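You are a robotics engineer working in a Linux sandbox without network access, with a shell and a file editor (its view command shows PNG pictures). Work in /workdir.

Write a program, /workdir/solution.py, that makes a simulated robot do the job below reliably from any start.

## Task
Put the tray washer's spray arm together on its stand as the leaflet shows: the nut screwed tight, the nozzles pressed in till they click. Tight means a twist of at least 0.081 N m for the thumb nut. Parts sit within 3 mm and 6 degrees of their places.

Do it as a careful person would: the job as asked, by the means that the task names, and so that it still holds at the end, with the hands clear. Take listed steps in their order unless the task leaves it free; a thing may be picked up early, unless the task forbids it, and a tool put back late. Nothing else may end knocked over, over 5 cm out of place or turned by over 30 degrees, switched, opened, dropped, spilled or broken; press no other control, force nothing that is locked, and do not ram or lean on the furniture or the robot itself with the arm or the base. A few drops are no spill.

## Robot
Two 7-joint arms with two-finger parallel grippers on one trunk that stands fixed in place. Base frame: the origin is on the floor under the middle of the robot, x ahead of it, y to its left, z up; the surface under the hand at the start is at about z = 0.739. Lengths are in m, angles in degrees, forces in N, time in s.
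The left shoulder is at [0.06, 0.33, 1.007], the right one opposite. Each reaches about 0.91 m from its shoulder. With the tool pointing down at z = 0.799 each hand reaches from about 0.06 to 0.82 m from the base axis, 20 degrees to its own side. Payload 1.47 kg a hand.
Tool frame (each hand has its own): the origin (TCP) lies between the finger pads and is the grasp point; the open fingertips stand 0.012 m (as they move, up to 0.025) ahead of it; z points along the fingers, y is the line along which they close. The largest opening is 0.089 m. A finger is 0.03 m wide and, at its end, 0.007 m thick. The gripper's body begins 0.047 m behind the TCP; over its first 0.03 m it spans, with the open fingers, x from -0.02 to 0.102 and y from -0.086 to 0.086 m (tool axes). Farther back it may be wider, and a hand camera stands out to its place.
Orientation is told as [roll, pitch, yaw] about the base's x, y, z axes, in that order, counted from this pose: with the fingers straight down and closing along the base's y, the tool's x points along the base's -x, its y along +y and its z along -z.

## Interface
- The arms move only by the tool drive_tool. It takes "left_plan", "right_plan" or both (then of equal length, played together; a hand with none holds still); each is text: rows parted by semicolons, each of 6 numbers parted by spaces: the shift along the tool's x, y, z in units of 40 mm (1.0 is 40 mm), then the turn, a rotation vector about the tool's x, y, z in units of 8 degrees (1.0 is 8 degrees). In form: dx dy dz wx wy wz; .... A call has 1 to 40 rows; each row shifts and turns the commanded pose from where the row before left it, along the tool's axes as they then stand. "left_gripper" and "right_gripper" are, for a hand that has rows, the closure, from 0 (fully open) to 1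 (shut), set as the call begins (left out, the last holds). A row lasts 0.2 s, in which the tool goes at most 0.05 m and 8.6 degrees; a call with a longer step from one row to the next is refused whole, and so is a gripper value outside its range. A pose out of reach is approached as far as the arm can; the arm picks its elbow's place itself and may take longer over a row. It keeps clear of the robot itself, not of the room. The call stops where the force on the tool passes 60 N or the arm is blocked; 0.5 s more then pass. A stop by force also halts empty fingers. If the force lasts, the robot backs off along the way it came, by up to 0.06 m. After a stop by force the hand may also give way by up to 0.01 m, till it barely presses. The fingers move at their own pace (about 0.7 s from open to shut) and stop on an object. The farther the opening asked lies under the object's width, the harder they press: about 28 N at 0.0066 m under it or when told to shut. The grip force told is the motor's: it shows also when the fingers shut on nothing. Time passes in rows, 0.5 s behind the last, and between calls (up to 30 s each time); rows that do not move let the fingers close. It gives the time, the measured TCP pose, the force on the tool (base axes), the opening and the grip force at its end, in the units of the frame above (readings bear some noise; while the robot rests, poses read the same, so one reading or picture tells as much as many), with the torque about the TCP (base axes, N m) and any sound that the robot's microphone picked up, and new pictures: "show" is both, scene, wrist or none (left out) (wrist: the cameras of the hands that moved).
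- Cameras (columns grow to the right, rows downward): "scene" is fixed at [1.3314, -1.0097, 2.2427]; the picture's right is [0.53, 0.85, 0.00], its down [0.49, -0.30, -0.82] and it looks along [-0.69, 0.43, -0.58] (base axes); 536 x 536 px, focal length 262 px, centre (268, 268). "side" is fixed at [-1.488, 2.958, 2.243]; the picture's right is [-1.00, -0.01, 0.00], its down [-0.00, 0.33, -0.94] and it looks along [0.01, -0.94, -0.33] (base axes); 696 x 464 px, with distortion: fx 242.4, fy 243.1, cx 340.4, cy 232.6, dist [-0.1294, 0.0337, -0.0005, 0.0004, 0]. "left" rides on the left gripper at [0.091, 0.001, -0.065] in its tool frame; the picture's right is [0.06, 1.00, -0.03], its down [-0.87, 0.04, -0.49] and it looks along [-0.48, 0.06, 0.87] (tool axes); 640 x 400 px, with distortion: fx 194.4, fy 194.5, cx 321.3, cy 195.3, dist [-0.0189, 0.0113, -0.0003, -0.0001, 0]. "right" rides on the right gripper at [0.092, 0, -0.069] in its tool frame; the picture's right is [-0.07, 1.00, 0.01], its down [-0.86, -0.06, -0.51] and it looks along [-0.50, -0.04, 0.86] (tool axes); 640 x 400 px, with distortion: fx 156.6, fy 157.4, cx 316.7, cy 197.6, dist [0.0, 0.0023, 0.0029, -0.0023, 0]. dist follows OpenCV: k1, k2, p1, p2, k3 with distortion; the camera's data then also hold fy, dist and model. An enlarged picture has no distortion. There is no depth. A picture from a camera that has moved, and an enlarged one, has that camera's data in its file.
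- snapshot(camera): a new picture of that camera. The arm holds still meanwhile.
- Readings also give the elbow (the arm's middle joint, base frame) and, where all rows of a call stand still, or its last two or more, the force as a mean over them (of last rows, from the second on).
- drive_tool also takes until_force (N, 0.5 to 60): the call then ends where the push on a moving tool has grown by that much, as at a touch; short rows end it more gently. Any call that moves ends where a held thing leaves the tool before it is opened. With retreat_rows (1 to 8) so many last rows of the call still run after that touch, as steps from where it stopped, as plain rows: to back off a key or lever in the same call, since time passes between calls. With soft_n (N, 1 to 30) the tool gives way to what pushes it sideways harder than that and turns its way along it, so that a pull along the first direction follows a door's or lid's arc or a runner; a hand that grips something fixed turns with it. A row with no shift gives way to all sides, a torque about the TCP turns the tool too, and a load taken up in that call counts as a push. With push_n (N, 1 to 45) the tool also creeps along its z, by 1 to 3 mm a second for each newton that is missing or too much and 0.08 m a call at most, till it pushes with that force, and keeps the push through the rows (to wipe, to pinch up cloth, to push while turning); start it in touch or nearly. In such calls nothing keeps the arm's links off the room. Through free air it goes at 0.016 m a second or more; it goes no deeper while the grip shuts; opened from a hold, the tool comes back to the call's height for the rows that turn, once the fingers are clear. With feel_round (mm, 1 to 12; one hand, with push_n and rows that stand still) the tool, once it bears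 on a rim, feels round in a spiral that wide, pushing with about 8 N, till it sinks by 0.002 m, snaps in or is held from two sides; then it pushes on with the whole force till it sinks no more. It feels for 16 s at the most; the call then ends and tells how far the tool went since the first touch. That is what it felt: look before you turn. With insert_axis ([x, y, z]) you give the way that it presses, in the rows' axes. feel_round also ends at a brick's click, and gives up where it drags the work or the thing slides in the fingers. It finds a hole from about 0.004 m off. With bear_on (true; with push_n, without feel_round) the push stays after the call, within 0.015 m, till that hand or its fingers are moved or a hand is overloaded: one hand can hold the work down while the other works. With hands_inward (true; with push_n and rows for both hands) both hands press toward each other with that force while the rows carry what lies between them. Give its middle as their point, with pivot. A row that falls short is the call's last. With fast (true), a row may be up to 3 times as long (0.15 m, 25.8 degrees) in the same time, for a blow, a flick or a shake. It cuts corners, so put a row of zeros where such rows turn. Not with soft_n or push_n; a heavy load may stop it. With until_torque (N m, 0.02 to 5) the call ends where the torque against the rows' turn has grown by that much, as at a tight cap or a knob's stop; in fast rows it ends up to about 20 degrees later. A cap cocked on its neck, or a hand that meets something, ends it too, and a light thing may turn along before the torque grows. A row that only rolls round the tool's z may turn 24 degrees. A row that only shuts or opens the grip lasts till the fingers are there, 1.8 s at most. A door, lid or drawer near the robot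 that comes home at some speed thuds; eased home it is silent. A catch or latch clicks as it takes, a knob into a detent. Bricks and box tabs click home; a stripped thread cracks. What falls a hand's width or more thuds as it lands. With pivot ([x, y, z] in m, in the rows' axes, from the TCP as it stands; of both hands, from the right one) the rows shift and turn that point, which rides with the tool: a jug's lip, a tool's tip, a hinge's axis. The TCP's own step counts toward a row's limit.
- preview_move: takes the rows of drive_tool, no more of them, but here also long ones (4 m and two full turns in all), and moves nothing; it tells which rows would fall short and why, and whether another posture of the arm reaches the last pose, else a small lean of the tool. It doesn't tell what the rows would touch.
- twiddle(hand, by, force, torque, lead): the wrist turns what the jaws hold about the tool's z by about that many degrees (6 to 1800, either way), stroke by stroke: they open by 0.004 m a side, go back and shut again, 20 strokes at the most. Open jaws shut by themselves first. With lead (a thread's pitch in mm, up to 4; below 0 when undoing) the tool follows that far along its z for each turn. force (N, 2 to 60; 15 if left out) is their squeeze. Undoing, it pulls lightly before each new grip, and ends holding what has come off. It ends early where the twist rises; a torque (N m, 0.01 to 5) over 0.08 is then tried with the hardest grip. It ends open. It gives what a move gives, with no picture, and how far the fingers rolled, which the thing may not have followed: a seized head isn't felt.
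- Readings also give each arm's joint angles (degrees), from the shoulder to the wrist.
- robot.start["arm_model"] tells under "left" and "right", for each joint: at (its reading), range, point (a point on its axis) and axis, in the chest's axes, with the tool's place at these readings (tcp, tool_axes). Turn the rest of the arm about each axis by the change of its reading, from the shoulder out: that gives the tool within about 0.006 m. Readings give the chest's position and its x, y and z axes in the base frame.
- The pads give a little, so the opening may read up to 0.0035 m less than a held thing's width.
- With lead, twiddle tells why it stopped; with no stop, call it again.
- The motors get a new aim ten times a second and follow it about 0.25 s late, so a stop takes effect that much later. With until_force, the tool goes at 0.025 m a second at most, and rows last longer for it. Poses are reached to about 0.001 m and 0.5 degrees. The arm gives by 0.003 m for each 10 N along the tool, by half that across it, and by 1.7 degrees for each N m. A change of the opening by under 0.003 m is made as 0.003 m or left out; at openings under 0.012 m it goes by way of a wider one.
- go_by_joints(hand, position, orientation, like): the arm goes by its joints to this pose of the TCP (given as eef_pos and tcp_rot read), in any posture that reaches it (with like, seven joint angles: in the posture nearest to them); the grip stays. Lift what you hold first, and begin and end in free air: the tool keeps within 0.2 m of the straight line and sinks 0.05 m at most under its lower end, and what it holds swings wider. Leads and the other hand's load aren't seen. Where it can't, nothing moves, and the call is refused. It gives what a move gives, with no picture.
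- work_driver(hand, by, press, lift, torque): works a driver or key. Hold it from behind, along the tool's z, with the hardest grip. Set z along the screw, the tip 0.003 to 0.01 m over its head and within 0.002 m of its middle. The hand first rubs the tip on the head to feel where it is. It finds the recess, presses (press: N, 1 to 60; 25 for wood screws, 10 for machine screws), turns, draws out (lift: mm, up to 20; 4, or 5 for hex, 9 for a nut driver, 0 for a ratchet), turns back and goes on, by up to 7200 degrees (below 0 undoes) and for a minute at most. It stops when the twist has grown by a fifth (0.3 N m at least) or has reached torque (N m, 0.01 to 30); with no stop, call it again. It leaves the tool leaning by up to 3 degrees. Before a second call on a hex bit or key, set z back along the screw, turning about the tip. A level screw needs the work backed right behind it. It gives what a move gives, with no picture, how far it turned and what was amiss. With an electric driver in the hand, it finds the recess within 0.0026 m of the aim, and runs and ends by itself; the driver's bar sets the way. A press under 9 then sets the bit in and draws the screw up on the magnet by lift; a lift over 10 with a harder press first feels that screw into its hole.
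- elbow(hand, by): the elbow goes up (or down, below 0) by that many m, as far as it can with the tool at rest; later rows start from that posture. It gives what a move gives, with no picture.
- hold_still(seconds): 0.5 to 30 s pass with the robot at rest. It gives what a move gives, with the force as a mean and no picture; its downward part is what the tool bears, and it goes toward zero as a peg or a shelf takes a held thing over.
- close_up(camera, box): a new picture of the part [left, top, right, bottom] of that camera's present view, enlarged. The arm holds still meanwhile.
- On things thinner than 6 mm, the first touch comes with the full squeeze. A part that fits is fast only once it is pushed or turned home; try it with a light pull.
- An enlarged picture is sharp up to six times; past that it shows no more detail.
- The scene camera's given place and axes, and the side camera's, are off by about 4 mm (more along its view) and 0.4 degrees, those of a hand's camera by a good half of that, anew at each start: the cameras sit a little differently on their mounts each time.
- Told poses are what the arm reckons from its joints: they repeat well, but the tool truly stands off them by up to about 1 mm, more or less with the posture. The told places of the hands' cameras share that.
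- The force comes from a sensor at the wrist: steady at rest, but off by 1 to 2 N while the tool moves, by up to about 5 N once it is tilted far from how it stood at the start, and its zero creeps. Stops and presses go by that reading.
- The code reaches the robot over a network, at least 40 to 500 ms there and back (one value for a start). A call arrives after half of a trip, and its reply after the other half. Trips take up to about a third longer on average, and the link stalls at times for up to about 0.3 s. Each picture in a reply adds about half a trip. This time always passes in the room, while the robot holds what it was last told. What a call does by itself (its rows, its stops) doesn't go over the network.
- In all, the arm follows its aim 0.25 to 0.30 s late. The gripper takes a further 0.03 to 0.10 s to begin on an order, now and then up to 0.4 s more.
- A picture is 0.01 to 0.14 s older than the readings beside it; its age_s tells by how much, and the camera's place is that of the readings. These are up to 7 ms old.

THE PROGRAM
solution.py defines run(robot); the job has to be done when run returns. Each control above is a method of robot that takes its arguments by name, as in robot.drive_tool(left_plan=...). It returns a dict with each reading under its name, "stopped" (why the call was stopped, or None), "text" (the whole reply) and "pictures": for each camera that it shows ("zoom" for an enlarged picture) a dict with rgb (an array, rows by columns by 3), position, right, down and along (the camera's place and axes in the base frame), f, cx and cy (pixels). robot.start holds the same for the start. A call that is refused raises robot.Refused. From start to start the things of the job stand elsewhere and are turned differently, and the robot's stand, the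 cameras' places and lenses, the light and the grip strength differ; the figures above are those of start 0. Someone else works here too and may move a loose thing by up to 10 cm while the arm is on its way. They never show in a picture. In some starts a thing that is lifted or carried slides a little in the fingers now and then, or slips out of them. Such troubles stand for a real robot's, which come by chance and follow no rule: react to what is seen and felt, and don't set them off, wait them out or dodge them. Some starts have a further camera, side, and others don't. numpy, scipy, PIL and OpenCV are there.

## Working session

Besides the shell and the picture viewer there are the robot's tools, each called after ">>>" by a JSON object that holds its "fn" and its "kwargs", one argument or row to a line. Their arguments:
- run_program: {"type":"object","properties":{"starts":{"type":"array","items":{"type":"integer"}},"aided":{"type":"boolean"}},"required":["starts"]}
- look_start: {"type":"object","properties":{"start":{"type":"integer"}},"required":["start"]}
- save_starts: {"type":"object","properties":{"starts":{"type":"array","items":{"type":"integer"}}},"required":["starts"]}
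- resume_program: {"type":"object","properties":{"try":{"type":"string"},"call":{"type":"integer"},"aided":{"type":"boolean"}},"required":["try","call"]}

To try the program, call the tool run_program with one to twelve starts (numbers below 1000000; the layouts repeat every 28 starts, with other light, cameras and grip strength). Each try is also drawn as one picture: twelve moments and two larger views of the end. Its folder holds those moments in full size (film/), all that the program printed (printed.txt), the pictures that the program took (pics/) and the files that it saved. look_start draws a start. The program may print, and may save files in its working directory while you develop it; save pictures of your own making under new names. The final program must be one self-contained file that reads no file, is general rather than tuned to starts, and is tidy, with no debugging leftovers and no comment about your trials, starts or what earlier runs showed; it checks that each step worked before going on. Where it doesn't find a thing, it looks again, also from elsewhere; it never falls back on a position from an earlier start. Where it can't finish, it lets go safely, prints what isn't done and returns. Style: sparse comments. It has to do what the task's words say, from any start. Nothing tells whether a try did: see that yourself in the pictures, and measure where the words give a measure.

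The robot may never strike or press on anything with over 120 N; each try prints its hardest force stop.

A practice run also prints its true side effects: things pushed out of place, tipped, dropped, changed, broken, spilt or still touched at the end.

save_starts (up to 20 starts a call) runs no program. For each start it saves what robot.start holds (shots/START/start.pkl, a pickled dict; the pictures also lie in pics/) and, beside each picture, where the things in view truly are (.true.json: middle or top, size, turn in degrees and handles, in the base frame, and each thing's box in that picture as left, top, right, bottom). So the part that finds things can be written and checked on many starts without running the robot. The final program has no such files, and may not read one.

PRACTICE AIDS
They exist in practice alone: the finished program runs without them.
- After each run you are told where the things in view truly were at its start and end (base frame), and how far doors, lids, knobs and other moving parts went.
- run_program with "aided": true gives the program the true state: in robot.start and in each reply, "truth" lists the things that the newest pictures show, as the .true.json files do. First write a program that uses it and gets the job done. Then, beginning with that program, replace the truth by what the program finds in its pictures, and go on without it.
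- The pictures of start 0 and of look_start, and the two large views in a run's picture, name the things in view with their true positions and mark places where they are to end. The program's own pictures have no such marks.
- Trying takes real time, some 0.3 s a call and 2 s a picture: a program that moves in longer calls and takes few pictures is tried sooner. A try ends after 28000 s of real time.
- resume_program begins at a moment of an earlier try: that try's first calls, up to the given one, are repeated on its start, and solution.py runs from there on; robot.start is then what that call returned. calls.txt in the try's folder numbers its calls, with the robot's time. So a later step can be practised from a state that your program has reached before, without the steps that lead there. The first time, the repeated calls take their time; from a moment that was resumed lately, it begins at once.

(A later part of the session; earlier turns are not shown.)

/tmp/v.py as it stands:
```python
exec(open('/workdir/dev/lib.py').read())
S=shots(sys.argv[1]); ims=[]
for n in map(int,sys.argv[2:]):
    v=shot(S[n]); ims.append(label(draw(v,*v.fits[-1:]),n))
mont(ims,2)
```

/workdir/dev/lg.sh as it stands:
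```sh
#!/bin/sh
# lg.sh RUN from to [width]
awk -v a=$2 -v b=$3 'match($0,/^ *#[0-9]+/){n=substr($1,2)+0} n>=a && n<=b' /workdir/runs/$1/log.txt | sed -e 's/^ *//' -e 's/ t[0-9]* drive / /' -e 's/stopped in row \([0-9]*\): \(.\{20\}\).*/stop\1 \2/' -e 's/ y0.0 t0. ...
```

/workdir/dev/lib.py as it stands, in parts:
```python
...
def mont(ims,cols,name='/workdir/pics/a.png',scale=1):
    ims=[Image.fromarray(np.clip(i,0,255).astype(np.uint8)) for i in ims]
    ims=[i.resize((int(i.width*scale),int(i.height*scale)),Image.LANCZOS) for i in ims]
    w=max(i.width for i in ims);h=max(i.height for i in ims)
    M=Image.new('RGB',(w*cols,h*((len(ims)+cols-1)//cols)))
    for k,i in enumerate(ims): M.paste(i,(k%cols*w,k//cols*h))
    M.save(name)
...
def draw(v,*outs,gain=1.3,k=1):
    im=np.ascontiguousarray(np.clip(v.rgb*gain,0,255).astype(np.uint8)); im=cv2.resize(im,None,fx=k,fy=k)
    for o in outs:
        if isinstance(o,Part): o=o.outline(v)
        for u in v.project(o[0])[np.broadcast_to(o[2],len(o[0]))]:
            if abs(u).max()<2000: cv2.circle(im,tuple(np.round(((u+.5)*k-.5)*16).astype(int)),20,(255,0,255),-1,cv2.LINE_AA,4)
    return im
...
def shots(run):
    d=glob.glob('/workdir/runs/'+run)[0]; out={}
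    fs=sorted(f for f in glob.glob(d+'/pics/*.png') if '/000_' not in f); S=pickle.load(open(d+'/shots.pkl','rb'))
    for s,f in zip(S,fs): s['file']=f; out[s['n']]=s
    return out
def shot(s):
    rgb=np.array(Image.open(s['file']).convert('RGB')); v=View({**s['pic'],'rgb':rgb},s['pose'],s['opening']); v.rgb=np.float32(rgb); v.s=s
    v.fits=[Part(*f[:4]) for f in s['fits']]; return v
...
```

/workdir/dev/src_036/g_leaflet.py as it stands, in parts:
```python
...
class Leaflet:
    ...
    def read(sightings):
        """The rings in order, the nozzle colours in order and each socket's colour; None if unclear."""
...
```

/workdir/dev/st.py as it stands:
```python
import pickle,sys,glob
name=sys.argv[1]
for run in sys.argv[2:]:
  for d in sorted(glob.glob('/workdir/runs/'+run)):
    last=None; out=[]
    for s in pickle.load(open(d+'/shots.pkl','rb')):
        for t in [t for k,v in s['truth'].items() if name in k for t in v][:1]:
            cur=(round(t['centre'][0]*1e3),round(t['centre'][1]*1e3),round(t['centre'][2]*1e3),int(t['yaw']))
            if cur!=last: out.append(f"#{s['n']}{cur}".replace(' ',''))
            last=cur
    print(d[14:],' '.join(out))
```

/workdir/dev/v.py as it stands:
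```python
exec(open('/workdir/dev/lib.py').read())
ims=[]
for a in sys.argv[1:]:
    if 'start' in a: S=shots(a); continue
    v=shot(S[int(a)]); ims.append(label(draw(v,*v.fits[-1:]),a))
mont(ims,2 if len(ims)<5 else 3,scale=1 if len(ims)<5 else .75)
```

>>> {"fn": "run_program", "kwargs": {
  "starts": [34,44,0,12,17,4,18,19,21,22,24,25],
  "aided": true
}}

```text
start 34: the program ran to its end; ended at 741 s after 601 calls; force stops 0; side effects: none; picture: runs/037_start34/film.png
truly, at the start (base frame, m): spindle stand middle [0.572, -0.069, 0.792], turned 88.0 degrees; yellow bearing ring middle [0.609, -0.175, 0.748], turned -24.0 degrees; black bearing ring middle [0.501, -0.302, 0.748], turned 75.0 degrees; spray arm middle [0.874, -0.127, 0.753], turned 103.0 degrees; red nozzle middle [0.609, 0.128, 0.763], turned 88.0 degrees; blue nozzle middle [0.665, 0.177, 0.763], turned 137.0 degrees; blue nozzle middle [0.662, 0.076, 0.763], turned 37.0 degrees; blue nozzle middle [0.607, 0.078, 0.763], turned 133.0 degrees; blue nozzle middle [0.663, 0.126, 0.763], turned -50.0 degrees; red nozzle middle [0.611, 0.179, 0.763], turned -137.0 degrees; thumb nut middle [0.503, 0.205, 0.75], turned 99.0 degrees; leaflet middle [0.386, -0.068, 0.872], turned 100.0 degrees; descaling basin middle [0.369, 0.421, 0.784], turned 131.0 degrees; nozzle holder middle [0.636, 0.127, 0.751], turned 88.0 degrees
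truly, at the end (base frame, m): spindle stand middle [0.573, -0.069, 0.792], turned 88.0 degrees; yellow bearing ring middle [0.572, -0.069, 0.792], turned -12.0 degrees; black bearing ring middle [0.573, -0.069, 0.822], turned 117.0 degrees; spray arm middle [0.572, -0.069, 0.807], turned 109.0 degrees; red nozzle middle [0.621, -0.207, 0.819], turned 109.0 degrees; blue nozzle middle [0.54, 0.022, 0.82], turned 80.0 degrees; blue nozzle middle [0.589, -0.115, 0.82], turned 58.0 degrees; blue nozzle middle [0.605, -0.161, 0.819], turned 169.0 degrees; blue nozzle middle [0.556, -0.023, 0.82], turned -32.0 degrees; red nozzle middle [0.524, 0.068, 0.819], turned 122.0 degrees; thumb nut middle [0.573, -0.069, 0.836], turned 148.0 degrees; descaling basin middle [0.369, 0.421, 0.784], turned 131.0 degrees; citric acid box middle [0.314, -0.521, 0.768], turned 80.0 degrees
#130 the fingers missed the green nut
The spray arm is assembled.

start 44: the program ran to its end; ended at 1175 s after 974 calls; force stops 0; side effects: none; picture: runs/037_start44/film.png
truly, at the start (base frame, m): spindle stand middle [0.739, 0.03, 0.786], turned -93.0 degrees; yellow bearing ring middle [0.753, 0.309, 0.742], turned -105.0 degrees; black bearing ring middle [0.699, -0.26, 0.742], turned -118.0 degrees; spray arm middle [0.537, 0.162, 0.746], turned -111.0 degrees; red nozzle middle [0.597, -0.266, 0.757], turned -162.0 degrees; blue nozzle middle [0.598, -0.152, 0.757], turned 179.0 degrees; blue nozzle middle [0.621, -0.222, 0.757], turned -14.0 degrees; blue nozzle middle [0.645, -0.178, 0.757], turned 152.0 degrees; blue nozzle middle [0.55, -0.24, 0.757], turned 115.0 degrees; red nozzle middle [0.574, -0.196, 0.757], turned -78.0 degrees; thumb nut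 middle [0.77, 0.238, 0.744], turned -89.0 degrees; nozzle holder middle [0.597, -0.209, 0.745], turned -119.0 degrees
truly, at the end (base frame, m): spindle stand middle [0.74, 0.029, 0.786], turned -93.0 degrees; yellow bearing ring middle [0.74, 0.029, 0.785], turned -43.0 degrees; black bearing ring middle [0.741, 0.029, 0.815], turned -15.0 degrees; spray arm middle [0.74, 0.029, 0.8], turned -59.0 degrees; red nozzle middle [0.814, -0.096, 0.813], turned -164.0 degrees; blue nozzle middle [0.765, -0.013, 0.813], turned -102.0 degrees; blue nozzle middle [0.691, 0.112, 0.813], turned -59.0 degrees; blue nozzle middle [0.789, -0.054, 0.813], turned 109.0 degrees; blue nozzle middle [0.715, 0.07, 0.813], turned 74.0 degrees; red nozzle middle [0.666, 0.153, 0.813], turned -107.0 degrees; thumb nut middle [0.74, 0.029, 0.829], turned -129.0 degrees
#294 a blue nozzle did not click
#402 a blue nozzle did not click
#441 a blue nozzle did not click
#544 a blue nozzle did not click
#742 a red nozzle did not click
The spray arm is assembled.

start 0: the program ran to its end; ended at 601 s after 404 calls; force stops 0; side effects: none; picture: runs/037_start0/film.png
truly, at the start (base frame, m): spindle stand middle [0.709, 0.075, 0.787], turned -90.0 degrees; black bearing ring middle [0.878, 0.375, 0.744], turned -89.0 degrees; yellow bearing ring middle [0.766, 0.298, 0.744], turned -95.0 degrees; spray arm middle [0.523, 0.222, 0.749], turned -81.0 degrees; red nozzle middle [0.557, -0.27, 0.759], turned 68.0 degrees; blue nozzle middle [0.545, -0.172, 0.759], turned 56.0 degrees; blue nozzle middle [0.604, -0.215, 0.759], turned 38.0 degrees; blue nozzle middle [0.598, -0.166, 0.759], turned 164.0 degrees; blue nozzle middle [0.551, -0.221, 0.759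], turned -100.0 degrees; red nozzle middle [0.61, -0.263, 0.759], turned -74.0 degrees; thumb nut middle [0.75, -0.086, 0.747], turned -99.0 degrees; nozzle holder middle [0.578, -0.218, 0.748], turned -83.0 degrees
truly, at the end (base frame, m): spindle stand middle [0.709, 0.075, 0.787], turned -90.0 degrees; black bearing ring middle [0.709, 0.075, 0.787], turned -80.0 degrees; yellow bearing ring middle [0.709, 0.075, 0.816], turned -108.0 degrees; spray arm middle [0.709, 0.075, 0.802], turned 141.0 degrees; red nozzle middle [0.599, 0.164, 0.815], turned 180.0 degrees; blue nozzle middle [0.746, 0.045, 0.814], turned 94.0 degrees; blue nozzle middle [0.636, 0.134, 0.814], turned -2.0 degrees; blue nozzle middle [0.672, 0.104, 0.814], turned -161.0 degrees; blue nozzle middle [0.782, 0.015, 0.814], turned -49.0 degrees; red nozzle middle [0.819, -0.015, 0.814], turned -172.0 degrees; thumb nut middle [0.709, 0.075, 0.83], turned -117.0 degrees
The spray arm is assembled.

start 12: the program ran to its end; ended at 760 s after 576 calls; force stops 0; side effects: none; picture: runs/037_start12/film.png
truly, at the start (base frame, m): spindle stand middle [0.6, -0.02, 0.797], turned 83.0 degrees; yellow bearing ring middle [0.652, -0.132, 0.753], turned 80.0 degrees; black bearing ring middle [0.581, -0.276, 0.753], turned 104.0 degrees; spray arm middle [0.823, -0.132, 0.758], turned 84.0 degrees; red nozzle middle [0.593, 0.263, 0.768], turned -123.0 degrees; blue nozzle middle [0.535, 0.309, 0.768], turned -48.0 degrees; blue nozzle middle [0.53, 0.359, 0.768], turned -85.0 degrees; blue nozzle middle [0.584, 0.364, 0.768], turned -111.0 degrees; blue nozzle middle [0.589, 0.313, 0.768], turned -7.0 degrees; red nozzle middle [0.539, 0.258, 0.768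], turned -51.0 degrees; thumb nut middle [0.452, 0.226, 0.755], turned 92.0 degrees; descaling basin middle [0.303, 0.427, 0.791], turned 44.0 degrees; citric acid box middle [0.297, -0.449, 0.79], turned 45.0 degrees; nozzle holder middle [0.562, 0.311, 0.756], turned 95.0 degrees
truly, at the end (base frame, m): spindle stand middle [0.601, -0.02, 0.797], turned 83.0 degrees; yellow bearing ring middle [0.6, -0.02, 0.797], turned 97.0 degrees; black bearing ring middle [0.6, -0.02, 0.827], turned 133.0 degrees; spray arm middle [0.6, -0.02, 0.812], turned 91.0 degrees; red nozzle middle [0.598, 0.125, 0.825], turned -61.0 degrees; blue nozzle middle [0.601, -0.069, 0.825], turned -62.0 degrees; blue nozzle middle [0.599, 0.077, 0.825], turned -102.0 degrees; blue nozzle middle [0.602, -0.118, 0.825], turned 145.0 degrees; blue nozzle middle [0.599, 0.028, 0.825], turned -15.0 degrees; red nozzle middle [0.602, -0.166, 0.825], turned 6.0 degrees; thumb nut middle [0.601, -0.02, 0.841], turned -146.0 degrees; citric acid box middle [0.297, -0.449, 0.79], turned 45.0 degrees; descaling basin middle [0.303, 0.427, 0.791], turned 44.0 degrees; nozzle holder middle [0.561, 0.311, 0.756], turned 95.0 degrees
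The spray arm is assembled.

start 17: the program ran to its end; ended at 693 s after 446 calls; force stops 0; side effects: none; picture: runs/037_start17/film.png
truly, at the start (base frame, m): spindle stand middle [0.683, 0.024, 0.792], turned 102.0 degrees; yellow bearing ring middle [0.704, -0.18, 0.749], turned 50.0 degrees; black bearing ring middle [0.65, -0.341, 0.749], turned 78.0 degrees; spray arm middle [0.875, -0.198, 0.754], turned 124.0 degrees; red nozzle middle [0.708, 0.271, 0.764], turned 176.0 degrees; blue nozzle middle [0.745, 0.239, 0.764], turned -17.0 degrees; blue nozzle middle [0.637, 0.264, 0.764], turned 64.0 degrees; blue nozzle middle [0.671, 0.303, 0.764], turned -142.0 degrees; blue nozzle middle [0.673, 0.232, 0.764], turned 69.0 degrees; red nozzle middle [0.71, 0.2, 0.764], turned -121.0 degrees; thumb nut middle [0.599, 0.186, 0.752], turned 78.0 degrees; leaflet middle [0.445, -0.016, 0.875], turned 87.0 degrees; descaling basin middle [0.355, 0.478, 0.788], turned 71.0 degrees
truly, at the end (base frame, m): spindle stand middle [0.681, 0.022, 0.792], turned 100.0 degrees; yellow bearing ring middle [0.682, 0.022, 0.792], turned 63.0 degrees; black bearing ring middle [0.681, 0.022, 0.821], turned 105.0 degrees; spray arm middle [0.681, 0.022, 0.806], turned -132.0 degrees; red nozzle middle [0.775, 0.127, 0.819], turned 104.0 degrees; blue nozzle middle [0.744, 0.092, 0.819], turned 45.0 degrees; blue nozzle middle [0.713, 0.057, 0.819], turned -144.0 degrees; blue nozzle middle [0.619, -0.048, 0.819], turned 132.0 degrees; blue nozzle middle [0.65, -0.013, 0.819], turned -17.0 degrees; red nozzle middle [0.588, -0.083, 0.819], turned -102.0 degrees; thumb nut middle [0.681, 0.022, 0.834], turned 29.0 degrees; citric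 acid box middle [0.484, -0.547, 0.789], turned 48.0 degrees; descaling basin middle [0.355, 0.478, 0.788], turned 71.0 degrees
The spray arm is assembled.

start 4: the program ran to its end; ended at 632 s after 454 calls; force stops 0; side effects: none; picture: runs/037_start4/film.png
truly, at the start (base frame, m): spindle stand middle [0.652, 0.0, 0.796], turned 81.0 degrees; yellow bearing ring middle [0.652, -0.304, 0.753], turned 35.0 degrees; black bearing ring middle [0.558, -0.26, 0.753], turned 81.0 degrees; spray arm middle [0.794, -0.283, 0.758], turned 84.0 degrees; red nozzle middle [0.678, 0.218, 0.768], turned 4.0 degrees; blue nozzle middle [0.744, 0.25, 0.768], turned 114.0 degrees; blue nozzle middle [0.693, 0.266, 0.768], turned 19.0 degrees; blue nozzle middle [0.664, 0.171, 0.768], turned 126.0 degrees; blue nozzle middle [0.73, 0.203, 0.768], turned -21.0 degrees; red nozzle middle [0.715, 0.155, 0.768], turned -90.0 degrees; thumb nut middle [0.566, 0.128, 0.755], turned 98.0 degrees; leaflet middle [0.405, 0.083, 0.883], turned 84.0 degrees; citric acid box middle [0.345, -0.497, 0.772], turned 119.0 degrees
truly, at the end (base frame, m): spindle stand middle [0.652, -0.001, 0.796], turned 81.0 degrees; yellow bearing ring middle [0.652, -0.001, 0.796], turned 65.0 degrees; black bearing ring middle [0.652, -0.001, 0.826], turned 95.0 degrees; spray arm middle [0.652, -0.001, 0.811], turned 37.0 degrees; red nozzle middle [0.537, -0.086, 0.824], turned -6.0 degrees; blue nozzle middle [0.69, 0.028, 0.823], turned 133.0 degrees; blue nozzle middle [0.575, -0.058, 0.824], turned -19.0 degrees; blue nozzle middle [0.728, 0.056, 0.824], turned 87.0 degrees; blue nozzle middle [0.614, -0.029, 0.823], turned -69.0 degrees; red nozzle middle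 [0.767, 0.085, 0.824], turned -98.0 degrees; thumb nut middle [0.652, -0.001, 0.839], turned -96.0 degrees; descaling basin middle [0.522, 0.48, 0.79], turned 82.0 degrees; citric acid box middle [0.345, -0.497, 0.772], turned 119.0 degrees
The spray arm is assembled.

start 18: the program ran to its end; ended at 613 s after 426 calls; force stops 0; side effects: none; picture: runs/037_start18/film.png
truly, at the start (base frame, m): spindle stand middle [0.574, 0.046, 0.787], turned 73.0 degrees; yellow bearing ring middle [0.691, -0.186, 0.744], turned 66.0 degrees; black bearing ring middle [0.528, 0.21, 0.744], turned 122.0 degrees; spray arm middle [0.802, -0.108, 0.748], turned 77.0 degrees; red nozzle middle [0.67, 0.274, 0.759], turned -28.0 degrees; blue nozzle middle [0.699, 0.234, 0.759], turned 134.0 degrees; blue nozzle middle [0.627, 0.243, 0.759], turned 78.0 degrees; blue nozzle middle [0.641, 0.314, 0.759], turned 122.0 degrees; blue nozzle middle [0.656, 0.202, 0.759], turned -176.0 degrees; red nozzle middle [0.598, 0.283, 0.759], turned -8.0 degrees; thumb nut middle [0.69, -0.312, 0.746], turned 91.0 degrees; leaflet middle [0.319, 0.011, 0.861], turned 93.0 degrees; descaling basin middle [0.403, 0.517, 0.779], turned 66.0 degrees; nozzle holder middle [0.649, 0.258, 0.747], turned 126.0 degrees
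truly, at the end (base frame, m): spindle stand middle [0.559, 0.051, 0.787], turned 73.0 degrees; yellow bearing ring middle [0.559, 0.052, 0.787], turned 97.0 degrees; black bearing ring middle [0.559, 0.051, 0.816], turned 108.0 degrees; spray arm middle [0.559, 0.051, 0.802], turned 140.0 degrees; red nozzle middle [0.669, -0.041, 0.814], turned -54.0 degrees; blue nozzle middle [0.595, 0.02, 0.814], turned 155.0 degrees; blue nozzle middle [0.485, 0.112, 0.815], turned 96.0 degrees; blue nozzle middle [0.522, 0.082, 0.815], turned 141.0 degrees; blue nozzle middle [0.632, -0.01, 0.814], turned -172.0 degrees; red nozzle middle [0.449, 0.143, 0.815], turned -30.0 degrees; thumb nut middle [0.559, 0.051, 0.83], turned -74.0 degrees; descaling basin middle [0.403, 0.517, 0.779], turned 66.0 degrees; citric acid box middle [0.275, -0.428, 0.765], turned 67.0 degrees
The spray arm is assembled.

start 19: the program ran to its end; ended at 764 s after 655 calls; force stops 0; side effects: none; picture: runs/037_start19/film.png
truly, at the start (base frame, m): spindle stand middle [0.65, 0.046, 0.79], turned 103.0 degrees; yellow bearing ring middle [0.695, -0.165, 0.748], turned 104.0 degrees; black bearing ring middle [0.717, -0.239, 0.748], turned 74.0 degrees; spray arm middle [0.84, -0.056, 0.752], turned 86.0 degrees; red nozzle middle [0.682, 0.338, 0.762], turned 70.0 degrees; blue nozzle middle [0.788, 0.307, 0.762], turned 64.0 degrees; blue nozzle middle [0.716, 0.304, 0.762], turned -74.0 degrees; blue nozzle middle [0.751, 0.27, 0.762], turned 35.0 degrees; blue nozzle middle [0.753, 0.341, 0.762], turned 155.0 degrees; red nozzle middle [0.719, 0.375, 0.762], turned -122.0 degrees; thumb nut middle [0.581, 0.196, 0.75], turned 100.0 degrees; leaflet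 middle [0.406, -0.013, 0.882], turned 93.0 degrees; descaling basin middle [0.452, 0.522, 0.785], turned 35.0 degrees; nozzle holder middle [0.735, 0.322, 0.751], turned 135.0 degrees; citric acid box middle [0.429, -0.456, 0.813], turned 2.0 degrees
truly, at the end (base frame, m): spindle stand middle [0.65, 0.047, 0.79], turned 103.0 degrees; yellow bearing ring middle [0.65, 0.046, 0.79], turned -15.0 degrees; black bearing ring middle [0.65, 0.046, 0.819], turned -158.0 degrees; spray arm middle [0.65, 0.046, 0.804], turned -108.0 degrees; red nozzle middle [0.606, -0.087, 0.816], turned 86.0 degrees; blue nozzle middle [0.679, 0.135, 0.816], turned -12.0 degrees; blue nozzle middle [0.621, -0.042, 0.816], turned -136.0 degrees; blue nozzle middle [0.635, 0.002, 0.816], turned -30.0 degrees; blue nozzle middle [0.665, 0.09, 0.816], turned 145.0 degrees; red nozzle middle [0.693, 0.179, 0.816], turned -53.0 degrees; thumb nut middle [0.65, 0.047, 0.832], turned -14.0 degrees; citric acid box middle [0.429, -0.456, 0.813], turned 2.0 degrees; descaling basin middle [0.452, 0.522, 0.785], turned 35.0 degrees
#85 the stand is not where it was
#89 the stand is not where it was
The spray arm is assembled.

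start 21: the program ran to its end; ended at 1071 s after 750 calls; force stops 0; side effects: none; picture: runs/037_start21/film.png
truly, at the start (base frame, m): spindle stand middle [0.573, 0.099, 0.78], turned 88.0 degrees; yellow bearing ring middle [0.687, -0.319, 0.737], turned 80.0 degrees; black bearing ring middle [0.537, -0.227, 0.737], turned 81.0 degrees; spray arm middle [0.856, -0.082, 0.742], turned 66.0 degrees; red nozzle middle [0.715, 0.303, 0.752], turned -19.0 degrees; blue nozzle middle [0.786, 0.292, 0.752], turned -4.0 degrees; blue nozzle middle [0.688, 0.343, 0.752], turned -90.0 degrees; blue nozzle middle [0.731, 0.373, 0.752], turned 112.0 degrees; blue nozzle middle [0.759, 0.332, 0.752], turned -16.0 degrees; red nozzle middle [0.743, 0.263, 0.752], turned -158.0 degrees; thumb nut middle [0.558, 0.238, 0.74], turned 101.0 degrees; leaflet middle [0.344, 0.005, 0.861], turned 98.0 degrees; descaling basin middle [0.326, 0.544, 0.779], turned 61.0 degrees; citric acid box middle [0.347, -0.394, 0.756], turned 106.0 degrees
truly, at the end (base frame, m): spindle stand middle [0.576, 0.106, 0.78], turned 86.0 degrees; yellow bearing ring middle [0.577, 0.105, 0.78], turned -15.0 degrees; black bearing ring middle [0.577, 0.105, 0.809], turned 106.0 degrees; spray arm middle [0.576, 0.105, 0.794], turned 128.0 degrees; red nozzle middle [0.662, -0.006, 0.806], turned -42.0 degrees; blue nozzle middle [0.634, 0.031, 0.806], turned -71.0 degrees; blue nozzle middle [0.605, 0.068, 0.806], turned -95.0 degrees; blue nozzle middle [0.519, 0.179, 0.807], turned 54.0 degrees; blue nozzle middle [0.548, 0.142, 0.806], turned -12.0 degrees; red nozzle middle [0.491, 0.216, 0.806], turned 164.0 degrees; thumb nut middle [0.576, 0.106,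 0.822], turned -1.0 degrees; descaling basin middle [0.326, 0.544, 0.779], turned 61.0 degrees; citric acid box middle [0.347, -0.394, 0.756], turned 106.0 degrees
#46 the yellow ring has left the fingers
#315 the blue nozzle missed its socket
#466 the blue nozzle does not stand in its socket
The spray arm is assembled.

start 22: the program ran to its end; ended at 788 s after 627 calls; force stops 0; side effects: none; picture: runs/037_start22/film.png
truly, at the start (base frame, m): spindle stand middle [0.583, -0.082, 0.788], turned 82.0 degrees; yellow bearing ring middle [0.624, -0.33, 0.744], turned 68.0 degrees; black bearing ring middle [0.522, -0.29, 0.744], turned 111.0 degrees; spray arm middle [0.828, -0.228, 0.749], turned 91.0 degrees; red nozzle middle [0.655, 0.133, 0.759], turned 2.0 degrees; blue nozzle middle [0.687, 0.066, 0.759], turned -17.0 degrees; blue nozzle middle [0.673, 0.18, 0.759], turned 7.0 degrees; blue nozzle middle [0.705, 0.113, 0.759], turned -108.0 degrees; blue nozzle middle [0.724, 0.16, 0.759], turned 133.0 degrees; red nozzle middle [0.637, 0.086, 0.759], turned -116.0 degrees; thumb nut middle [0.566, 0.126, 0.747], turned 98.0 degrees; leaflet middle [0.381, 0.069, 0.864], turned 80.0 degrees; descaling basin middle [0.358, 0.401, 0.785], turned 124.0 degrees; nozzle holder middle [0.68, 0.123, 0.748], turned 69.0 degrees; citric acid box middle [0.318, -0.451, 0.764], turned 60.0 degrees
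truly, at the end (base frame, m): spindle stand middle [0.583, -0.083, 0.788], turned 82.0 degrees; yellow bearing ring middle [0.583, -0.083, 0.788], turned -80.0 degrees; black bearing ring middle [0.583, -0.083, 0.818], turned 125.0 degrees; spray arm middle [0.583, -0.083, 0.803], turned 116.0 degrees; red nozzle middle [0.52, 0.048, 0.816], turned -109.0 degrees; blue nozzle middle [0.625, -0.17, 0.816], turned 41.0 degrees; blue nozzle middle [0.604, -0.127, 0.816], turned -116.0 degrees; blue nozzle middle [0.541, 0.004, 0.816], turned -159.0 degrees; blue nozzle middle [0.562, -0.039, 0.816], turned 9.0 degrees; red nozzle middle [0.646, -0.214, 0.816], turned 166.0 degrees; thumb nut middle [0.583, -0.083, 0.832], turned -7.0 degrees; descaling basin middle [0.358, 0.401, 0.785], turned 124.0 degrees; citric acid box middle [0.318, -0.451, 0.764], turned 60.0 degrees
#45 the yellow ring has left the fingers
The spray arm is assembled.

start 24: the program ran to its end; ended at 644 s after 473 calls; force stops 0; side effects: none; picture: runs/037_start24/film.png
truly, at the start (base frame, m): spindle stand middle [0.569, -0.088, 0.789], turned 111.0 degrees; yellow bearing ring middle [0.587, -0.326, 0.747], turned 114.0 degrees; black bearing ring middle [0.635, -0.304, 0.747], turned 118.0 degrees; spray arm middle [0.852, -0.125, 0.751], turned 63.0 degrees; red nozzle middle [0.66, 0.227, 0.761], turned -35.0 degrees; blue nozzle middle [0.68, 0.119, 0.761], turned 110.0 degrees; blue nozzle middle [0.645, 0.181, 0.761], turned -132.0 degrees; blue nozzle middle [0.709, 0.211, 0.761], turned 133.0 degrees; blue nozzle middle [0.695, 0.165, 0.761], turned -42.0 degrees; red nozzle middle [0.63, 0.134, 0.761], turned -34.0 degrees; thumb nut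 middle [0.522, 0.171, 0.749], turned 68.0 degrees; leaflet middle [0.358, -0.023, 0.87], turned 87.0 degrees; descaling basin middle [0.358, 0.414, 0.786], turned 62.0 degrees; nozzle holder middle [0.67, 0.173, 0.75], turned 72.0 degrees; citric acid box middle [0.353, -0.448, 0.766], turned 64.0 degrees
truly, at the end (base frame, m): spindle stand middle [0.569, -0.088, 0.789], turned 111.0 degrees; yellow bearing ring middle [0.569, -0.088, 0.789], turned 144.0 degrees; black bearing ring middle [0.569, -0.088, 0.818], turned 146.0 degrees; spray arm middle [0.569, -0.088, 0.804], turned -119.0 degrees; red nozzle middle [0.501, -0.21, 0.816], turned -80.0 degrees; blue nozzle middle [0.615, -0.007, 0.816], turned 95.0 degrees; blue nozzle middle [0.547, -0.129, 0.816], turned -145.0 degrees; blue nozzle middle [0.524, -0.17, 0.816], turned 44.0 degrees; blue nozzle middle [0.592, -0.048, 0.816], turned -42.0 degrees; red nozzle middle [0.637, 0.034, 0.816], turned -124.0 degrees; thumb nut middle [0.569, -0.088, 0.831], turned -92.0 degrees; citric acid box middle [0.353, -0.448, 0.766], turned 64.0 degrees; descaling basin middle [0.358, 0.414, 0.786], turned 62.0 degrees
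#80 the stand is not where it was
#86 the stand is not where it was
The spray arm is assembled.

start 25: the program ran to its end; ended at 592 s after 422 calls; force stops 0; side effects: none; picture: runs/037_start25/film.png
truly, at the start (base frame, m): spindle stand middle [0.575, -0.001, 0.788], turned 124.0 degrees; yellow bearing ring middle [0.54, -0.403, 0.743], turned 88.0 degrees; black bearing ring middle [0.66, -0.19, 0.743], turned 111.0 degrees; spray arm middle [0.765, -0.256, 0.748], turned 83.0 degrees; red nozzle middle [0.682, 0.234, 0.759], turned -22.0 degrees; blue nozzle middle [0.757, 0.223, 0.759], turned 61.0 degrees; blue nozzle middle [0.653, 0.277, 0.759], turned -177.0 degrees; blue nozzle middle [0.711, 0.192, 0.759], turned -155.0 degrees; blue nozzle middle [0.699, 0.308, 0.759], turned 119.0 degrees; red nozzle middle [0.728, 0.265, 0.759], turned 37.0 degrees; thumb nut middle [0.582, 0.203, 0.746], turned 119.0 degrees; leaflet middle [0.327, 0.036, 0.872], turned 92.0 degrees; citric acid box middle [0.297, -0.492, 0.762], turned 82.0 degrees; descaling basin middle [0.349, 0.504, 0.778], turned 84.0 degrees
truly, at the end (base frame, m): spindle stand middle [0.575, -0.001, 0.788], turned 124.0 degrees; yellow bearing ring middle [0.575, -0.001, 0.788], turned 133.0 degrees; black bearing ring middle [0.574, -0.001, 0.819], turned 134.0 degrees; spray arm middle [0.574, -0.001, 0.804], turned -118.0 degrees; red nozzle middle [0.644, 0.129, 0.817], turned -81.0 degrees; blue nozzle middle [0.527, -0.089, 0.817], turned 18.0 degrees; blue nozzle middle [0.55, -0.045, 0.817], turned 137.0 degrees; blue nozzle middle [0.621, 0.086, 0.817], turned 171.0 degrees; blue nozzle middle [0.597, 0.042, 0.817], turned 73.0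 degrees; red nozzle middle [0.504, -0.132, 0.817], turned 39.0 degrees; thumb nut middle [0.575, -0.001, 0.833], turned 180.0 degrees; descaling basin middle [0.349, 0.504, 0.778], turned 84.0 degrees; citric acid box middle [0.297, -0.492, 0.762], turned 82.0 degrees
The spray arm is assembled.
```

```bash
cd /workdir && cp -r src dev/src_037 && sh dev/lg.sh 037_start34 121 131 150; python3 dev/st.py stand '037_start18'; python3 dev/st.py stand '037_start21'
```

```text
#121 r  p[575.6 -71.1 905.8] r[0 -12 150] F[-0.2 -0.2 -0.5] w46.0 T-0.02 
> thread green False
> fetch green ((0, <green [573.4 -68.7 835.3]>))
> take <green [500 205 751.1]> left ([500 205 772.2] y165 l0)
#122 l gripper=0.527 p[520.2 550.2 1120] r[0 -0 -155] F[0.1 -0.2 0] w41.6 T0.0 
#123 t167 go_by r  p[519.4 -551.9 1121.2] r[0 0 155] F[0 -0.2 -0.2] w46.0 T-0.01 
#124 t169 go_by l  p[500.5 206.1 827.1] r[0 0 165] F[0 -0.2 -0.2] w41.6 T0.0 
> confirm left <green [500 205 751.1]>
#125 close_up l
fit <green [502.4 203.6 751.1] err[-0.6 -1.4 1.1] tt0> q0.54 
fit <green [502.5 203.6 751.1] err[-0.5 -1.4 1.1] tt0> q0.54 
= confirm <green [502.5 203.6 751.1] err[-0.5 -1.4 1.1] tt0> 
> close_on left <green [502.5 203.6 751.1] err[-0.5 -1.4 1.1] tt0> ([502.5 203.6 772.2] y165 l0)
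#126 l  p[502.1 203 802.6] r[0 -0 165] F[0.1 0 -0.2] w41.6 T0.01 
#127 l until_force=6 p[502.3 203.2 772] r[0 -0 165] F[0.1 0 -0.2] w41.6 T0.0 
#128 l gripper=1 p[502.3 203.2 771.9] r[0 -0 165] F[0.1 0.1 -0.2] w0.0 T0.01 
#129 l gripper=0.527 p[502.3 203.3 771.9] r[0 -0 165] F[0.2 0 -0.1] w42.0 T0.01 
#130 l  p[501.9 203.3 827.8] r[0 -0 165] F[0.1 -0.3 -0.2] w42.0 T0.01 
!! close_on Trouble('the fingers missed the green nut')
> back_off 
> thread green True
> fetch green ((0, <green [573.4 -68.7 835.3]>))
> take <green [502.5 203.6 751.1] err[-0.5 -1.4 1.1] tt0> left ([502.5 203.6 772.2] y-150 l0)
#131 l gripper=0.527 p[502.2 203.3 827.5] r[0 -0 165] F[0 -0.2 -0.2] w42.0 T0.0 
037_start18 #7(574,46,787,73) #137(559,52,787,73) #204(559,51,787,73)
037_start21 #7(573,99,780,88) #210(577,105,780,87) #319(576,106,780,86)
```

```bash
cd /workdir && sh dev/lg.sh 037_start19 82 95 130 | grep -v 'travel\|go_by'; python3 dev/v.py 037_start19 84 88 93
```

```text
> aim_at_spindle right <bar [650.8 44.8 804.5] y70.0 t0.0>
#84 close_up r
fit <stand [650.8 44.8 790.4] err[0.8 -1.2 0.4] tt0> q0.00 
fit <stand [650.8 44.8 790.4] err[0.8 -1.2 0.4] tt0> q0.00 
fit <stand [650.8 44.8 790.4] err[0.8 -1.2 0.4] tt0> q0.00 
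#85 snapshot r
!! aim_at_spindle Trouble('the stand is not where it was')
> back_off 
> thread bar True
> fetch bar (13)
= fetch right 
> present right (13) .
> check_grip right
#86 close_up r
fit <bar [650.2 44.9 868.8] y70.2 t0.2 err[0.2 -0.1 -0.2] tt0> q0.65 
fit <bar [650.1 44.8 868.7] y70.2 t0.2 err[0.1 -0.2 -0.3] tt0> q0.63 
> aim_at_spindle right <bar [650.8 44.8 804.5] y70.0 t0.0>
#88 close_up r
fit <stand [650.8 44.8 790.4] err[0.8 -1.2 0.4] tt0> q0.00 
fit <stand [650.8 44.8 790.4] err[0.8 -1.2 0.4] tt0> q0.00 
fit <stand [650.8 44.8 790.4] err[0.8 -1.2 0.4] tt0> q0.00 
#89 snapshot r
!! aim_at_spindle Trouble('the stand is not where it was')
> back_off 
> put_down right
#93 r  p[600.5 -241.7 781.8] r[-0 -24 90] F[-0.2 -0.1 -0.9] w33.6 T0.0 
#94 r until_force=3 p[600.5 -241.5 774.5] r[-0 -24 90] F[-0.1 0 0.3] w33.6 T-0.02 stop11 the force on the too
#95 r gripper=0.465 p[600.5 -241.5 774.4] r[0 -24 90] F[-0.2 0 0.2] w47.2 T0.0 Traceback (most recent call last):
  File "/workdir/dev/v.py", line 5, in <module>
    v=shot(S[int(a)]); ims.append(label(draw(v,*v.fits[-1:]),a))
           ~^^^^^^^^
KeyError: 93
```

```bash
cd /workdir && python3 - <<'E'
exec(open('dev/lib.py').read())
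S=shots('037_start19'); T=shots('037_start24')
mont([draw(shot(s),*shot(s).fits[-1:]) for s in (S[84],S[85],T[79],T[80])],2,scale=.8)
E
sh dev/lg.sh 037_start19 78 83 120 | grep  'travel'; sh dev/lg.sh 037_start24 75 80 120 | grep 'travel\|fit'; sh dev/lg.sh 037_start18 100 137 140 | grep -v '^fit\|^= \|^> [ac]' | head -60
```

```text
fit <stand [569.3 -88.1 787.9] err[0.3 -0.1 -1.1] tt0> q0.00 
fit <stand [569.3 -88.1 787.9] err[0.3 -0.1 -1.1] tt0> q0.00 
fit <stand [569.3 -88.1 787.9] err[0.3 -0.1 -1.1] tt0> q0.00 
#100 close_up l
#101 l  p[573.4 47.2 863.5] r[0 0 -180] F[0.1 -0.2 0.1] w30.8 T0.02 
> lower left 0.839
#102 l until_force=6 p[574.3 47 843.9] r[0 0 -180] F[0.3 -0.3 -0.2] w30.8 T0.01 stop10 the force on the too
#103 l  p[574 47 843.5] r[0 0 -180] F[-1.9 0.5 2.7] w30.8 T0.0 
#104 l  p[573.5 47 839.4] r[0 0 -180] F[0 -0.1 0.2] w30.8 T0.01 
#105 l  p[573.4 47.3 837.3] r[0 0 -180] F[0.6 -0.2 -0.2] w30.8 T0.01 
#106 l  p[573.4 47.2 837.5] r[0 0 -180] F[0.4 -0.2 -0.1] w30.8 T0.01 
#107 l until_force=6 p[573.5 47.1 835.3] r[0 0 -180] F[0.1 0 0.6] w30.8 T0.02 stop2 the force on the too
#108 l gripper=0.497 p[573.4 47.2 835.2] r[0 0 -180] F[0.2 -0.1 0.1] w45.1 T0.01 
#109 l  p[573 47.3 894.8] r[0 0 -180] F[0.6 0.2 0.1] w45.1 T0.01 
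> thread green False
> fetch green ((0, <green [573.1 47.1 827.5]>))
> take <green [686 -311 743.7] err[-4 1 -2.3] tt0> right ([686 -311 764.8] y180 l0)
#110 r gripper=0.529 p[520.1 -550 1120.1] r[0 -0 155] F[0 0 -0.7] w42.1 T0.0 
#111 t162 go_by l  p[520.7 548.7 1119.8] r[-0 0 -155] F[0.5 0.1 -0.2] w45.1 T0.01 
#112 t163 go_by r  p[685.7 -309.5 819.4] r[0 -0 180] F[-0.4 0.5 -1] w42.1 T0.01 
#113 close_up r
#114 r  p[689.3 -314.5 795.5] r[0 0 180] F[-0.2 0.2 -0.5] w42.1 T0.0 
#115 r  p[688.6 -312.2 794.4] r[0 -0 180] F[-0.5 -0.1 -0.5] w42.1 T0.0 
#116 r until_force=6 p[688.5 -313.4 764.8] r[0 -0 180] F[-0.2 0.1 -0.3] w42.1 T0.0 
#117 r gripper=1 p[688.5 -313.3 765.1] r[0 -0 -180] F[-0.4 0 0] w28.4 T0.0 
#118 r  p[688.8 -313.5 820] r[0 -0 -180] F[-0.6 0 -0.7] w28.4 T0.0 
> present right ((0, <green [573.1 47.1 827.5]>)) .
#119 close_up r
#120 t175 go_by r  p[688.8 -313.4 869.2] r[0 -0 -180] F[-0.2 0.1 -0.6] w28.4 T0.0 
#121 t176 go_by r  p[571.1 47.4 883.5] r[0 0 -150] F[-0.5 0.2 -0.1] w28.4 T0.0 
#122 close_up r
#123 close_up r
#124 r  p[572.4 46.1 864.2] r[0 -0 -150] F[0.1 0 -0.3] w28.4 T0.0 
#125 r  p[572.1 45.9 864] r[0 -0 -150] F[-0.1 0.4 -0.3] w28.4 T0.0 
#126 r  p[570.8 47.2 863.8] r[0 -0 -150] F[-0.7 -0.3 -0.8] w28.4 T0.0 
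#127 r  p[572 46.1 863.5] r[0 -0 -150] F[-0.3 -0.1 -0.5] w28.4 T0.0 
> lower right 0.856
#128 r until_force=6 p[572.3 46.2 856.7] r[0 -0 -150] F[-0.5 -0.3 0] w28.4 T0.01 stop5 the force on the too
#129 r  p[572.2 46.2 856.6] r[0 0 -150] F[1.1 0 2.5] w28.4 T0.01 
#130 r  p[572.3 46.2 856.6] r[0 0 -150] F[-2.2 -1.9 6] w28.4 T0.0 
#131 r  p[572.2 46.2 856.6] r[0 0 -150] F[-1.8 -2.3 8.2] w28.4 T0.0 
#132 r feel_round=4 push_n=9 insert_axis=(3) p[560.6 47.7 854.9] r[0 0 -151] F[0.6 -9.8 9.9] w28.4 T-0.02 the right tool went since the firs
#133 r  p[558.8 50.1 855] r[0 0 -151] F[2 -3.7 1.2] w28.4 T-0.01 
#134 r until_force=6 p[558.3 51.2 855.1] r[0 0 -151] F[0.5 -0.3 0.1] w28.4 T0.0 stop2 the force on the too
#135 r gripper=0.524 p[558.2 51.3 855] r[0 0 -151] F[0.2 0.3 -0.3] w42.4 T0.0 
#136 r  p[557.9 51 903.4] r[0 0 -151] F[0 0 -0.4] w42.4 T0.0 
#137 close_up r
> rise_over right <green [558.8 51.9 828.5] err[-0.2 -0.1 -9.5] tt0>
```

View /workdir/pics/a.png

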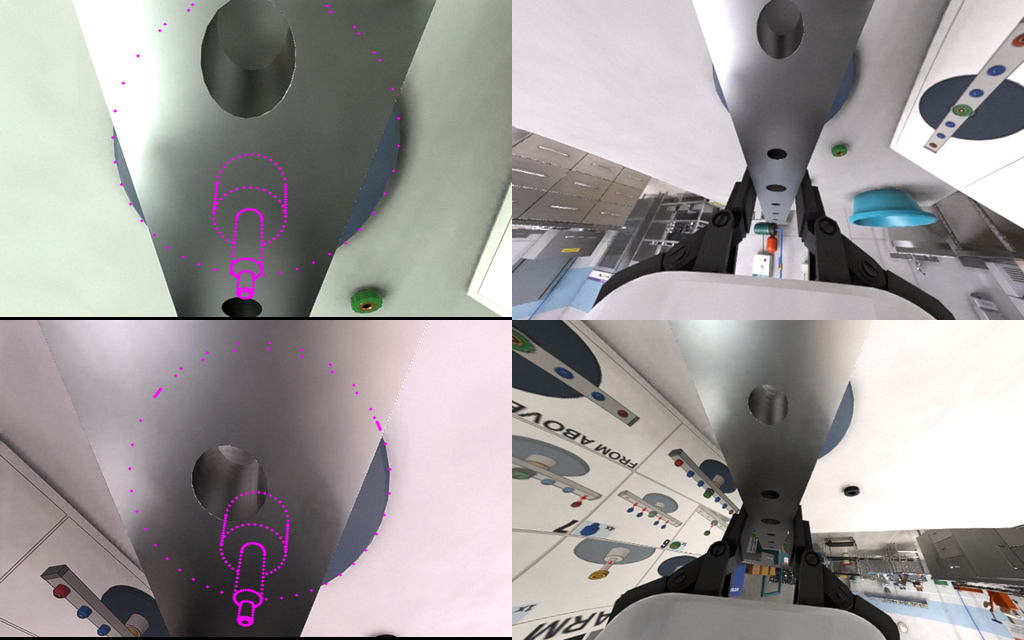

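```bash
cd /workdir && cat > dev/lo.py <<'E'
import re,glob,sys
for f in sorted(glob.glob('/workdir/runs/%s/log.txt'%sys.argv[1])):
    t=open(f).read(); out=[]
    for m in re.finditer(r'= present \(<(\w+).*\n\s*> lower \w+ (\S+)\n((?:\s*#.*\n)*)',t):
        z=[float(x) for x in re.findall(r'until_force=6 p\[\S+ \S+ (\S+)\]',m[3])]; h=float(m[2])*1e3
        out.append(m[1][:3]+':'+'/'.join('%.0f'%(x-h) for x in z)+'F'*m[3].count('feel_round'))
    print(f.split('/')[-2][4:],*out)
E
python3 dev/lo.py '03[37]*'; sh dev/lg.sh 037_start21 198 210 120 | grep '^#'
```

```text
start0
start10 yel:-3 bar:-4 bla:3/-5 gre:0/-0F
start12 yel:-4 bar:24/-3
start14 yel:-3 bar:-4 bla:-3 gre:-2
start17
start27 bla:-4 bar:-3 yel:-4 gre:-2
start3 bla:-4 bar:41/41/41/41FFFF bar:41/41/41/41FFFF bar:-4 yel:-4 gre:1/-2
start34 yel:-4 bar:-4 bla:-4 gre:-1
start4 yel:34/-4F bar:-3 bla:-2 gre:-1
start44 yel:-4 bar:-3 bla:-3 gre:-2
start7 yel:-5 bar:-4 bla:-3 gre:-3
start8 yel:35/-4 bar:-2 bla:4/-4 gre:-2
start0 bla:-2 bar:-3 yel:-4 gre:7/-1F
start12 yel:-3 bar:24/-3 bla:5/-3 gre:-1
start17 yel:31/-5 bar:23/-4 bla:3/-4 gre:0/0/0/-1FFF
start18 yel:-3 bar:-3 bla:5/-4 gre:1/-1F
start19 yel:-5 bar:-1 bla:-3 gre:-1
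start21 yel:-4 bar:-3 bla:-3 gre:-0/-0F
start22 yel:-3 bar:-3 bla:4/-4 gre:-1
start24 yel:33/-3 bar:-2 bla:-3 gre:-1
start25 yel:-4 bar:-3 bla:4/-3 gre:-1
start34 yel:-5 bar:-3 bla:-4 gre:0
start4 yel:35/-4 bar:22/-6 bla:-3 gre:-0
start44 yel:-4 bar:-4 bla:-4 gre:-3
#198 close_up l
#199 close_up l
#200 l  p[573 98.7 861.1] r[0 0 -165] F[0 -0.2 -0.3] w27.5 T0.02 
#201 l until_force=6 p[573.9 99 853.9] r[0 0 -165] F[0.7 -0.4 0.1] w27.5 T0.0 stop4 the force on the too
#202 l  p[573.9 98.9 853.9] r[-0 0 -165] F[1.4 0.1 2.6] w27.5 T0.01 
#203 l  p[573.9 98.9 853.9] r[-0 0 -165] F[-2.5 1.1 7] w27.5 T-0.01 
#204 l  p[573.9 98.9 853.9] r[-0 0 -165] F[-1 0.3 8.8] w27.3 T0.0 
#205 l feel_round=4 push_n=9 insert_axis=(3) p[578.2 104.7 853.5] r[-0 0 -165] F[-5.3 8 8.8] w27.3 T-0.08 the left tool 
#206 l  p[578.3 104.5 853.5] r[-0 0 -165] F[0.6 4.7 -1.6] w27.3 T-0.06 
#207 l until_force=6 p[578.3 104.5 853.5] r[-0 0 -165] F[0 0.3 0.2] w27.3 T-0.01 stop3 the force on the too
#208 l gripper=0.536 p[578.2 104.5 853.4] r[-0 0 -165] F[-0.2 -0.3 -0.2] w41.6 T0.01 
#209 l  p[578.2 103.9 901.7] r[-0 0 -165] F[0.1 -0.1 -0.3] w41.6 T0.01 
#210 close_up l
```

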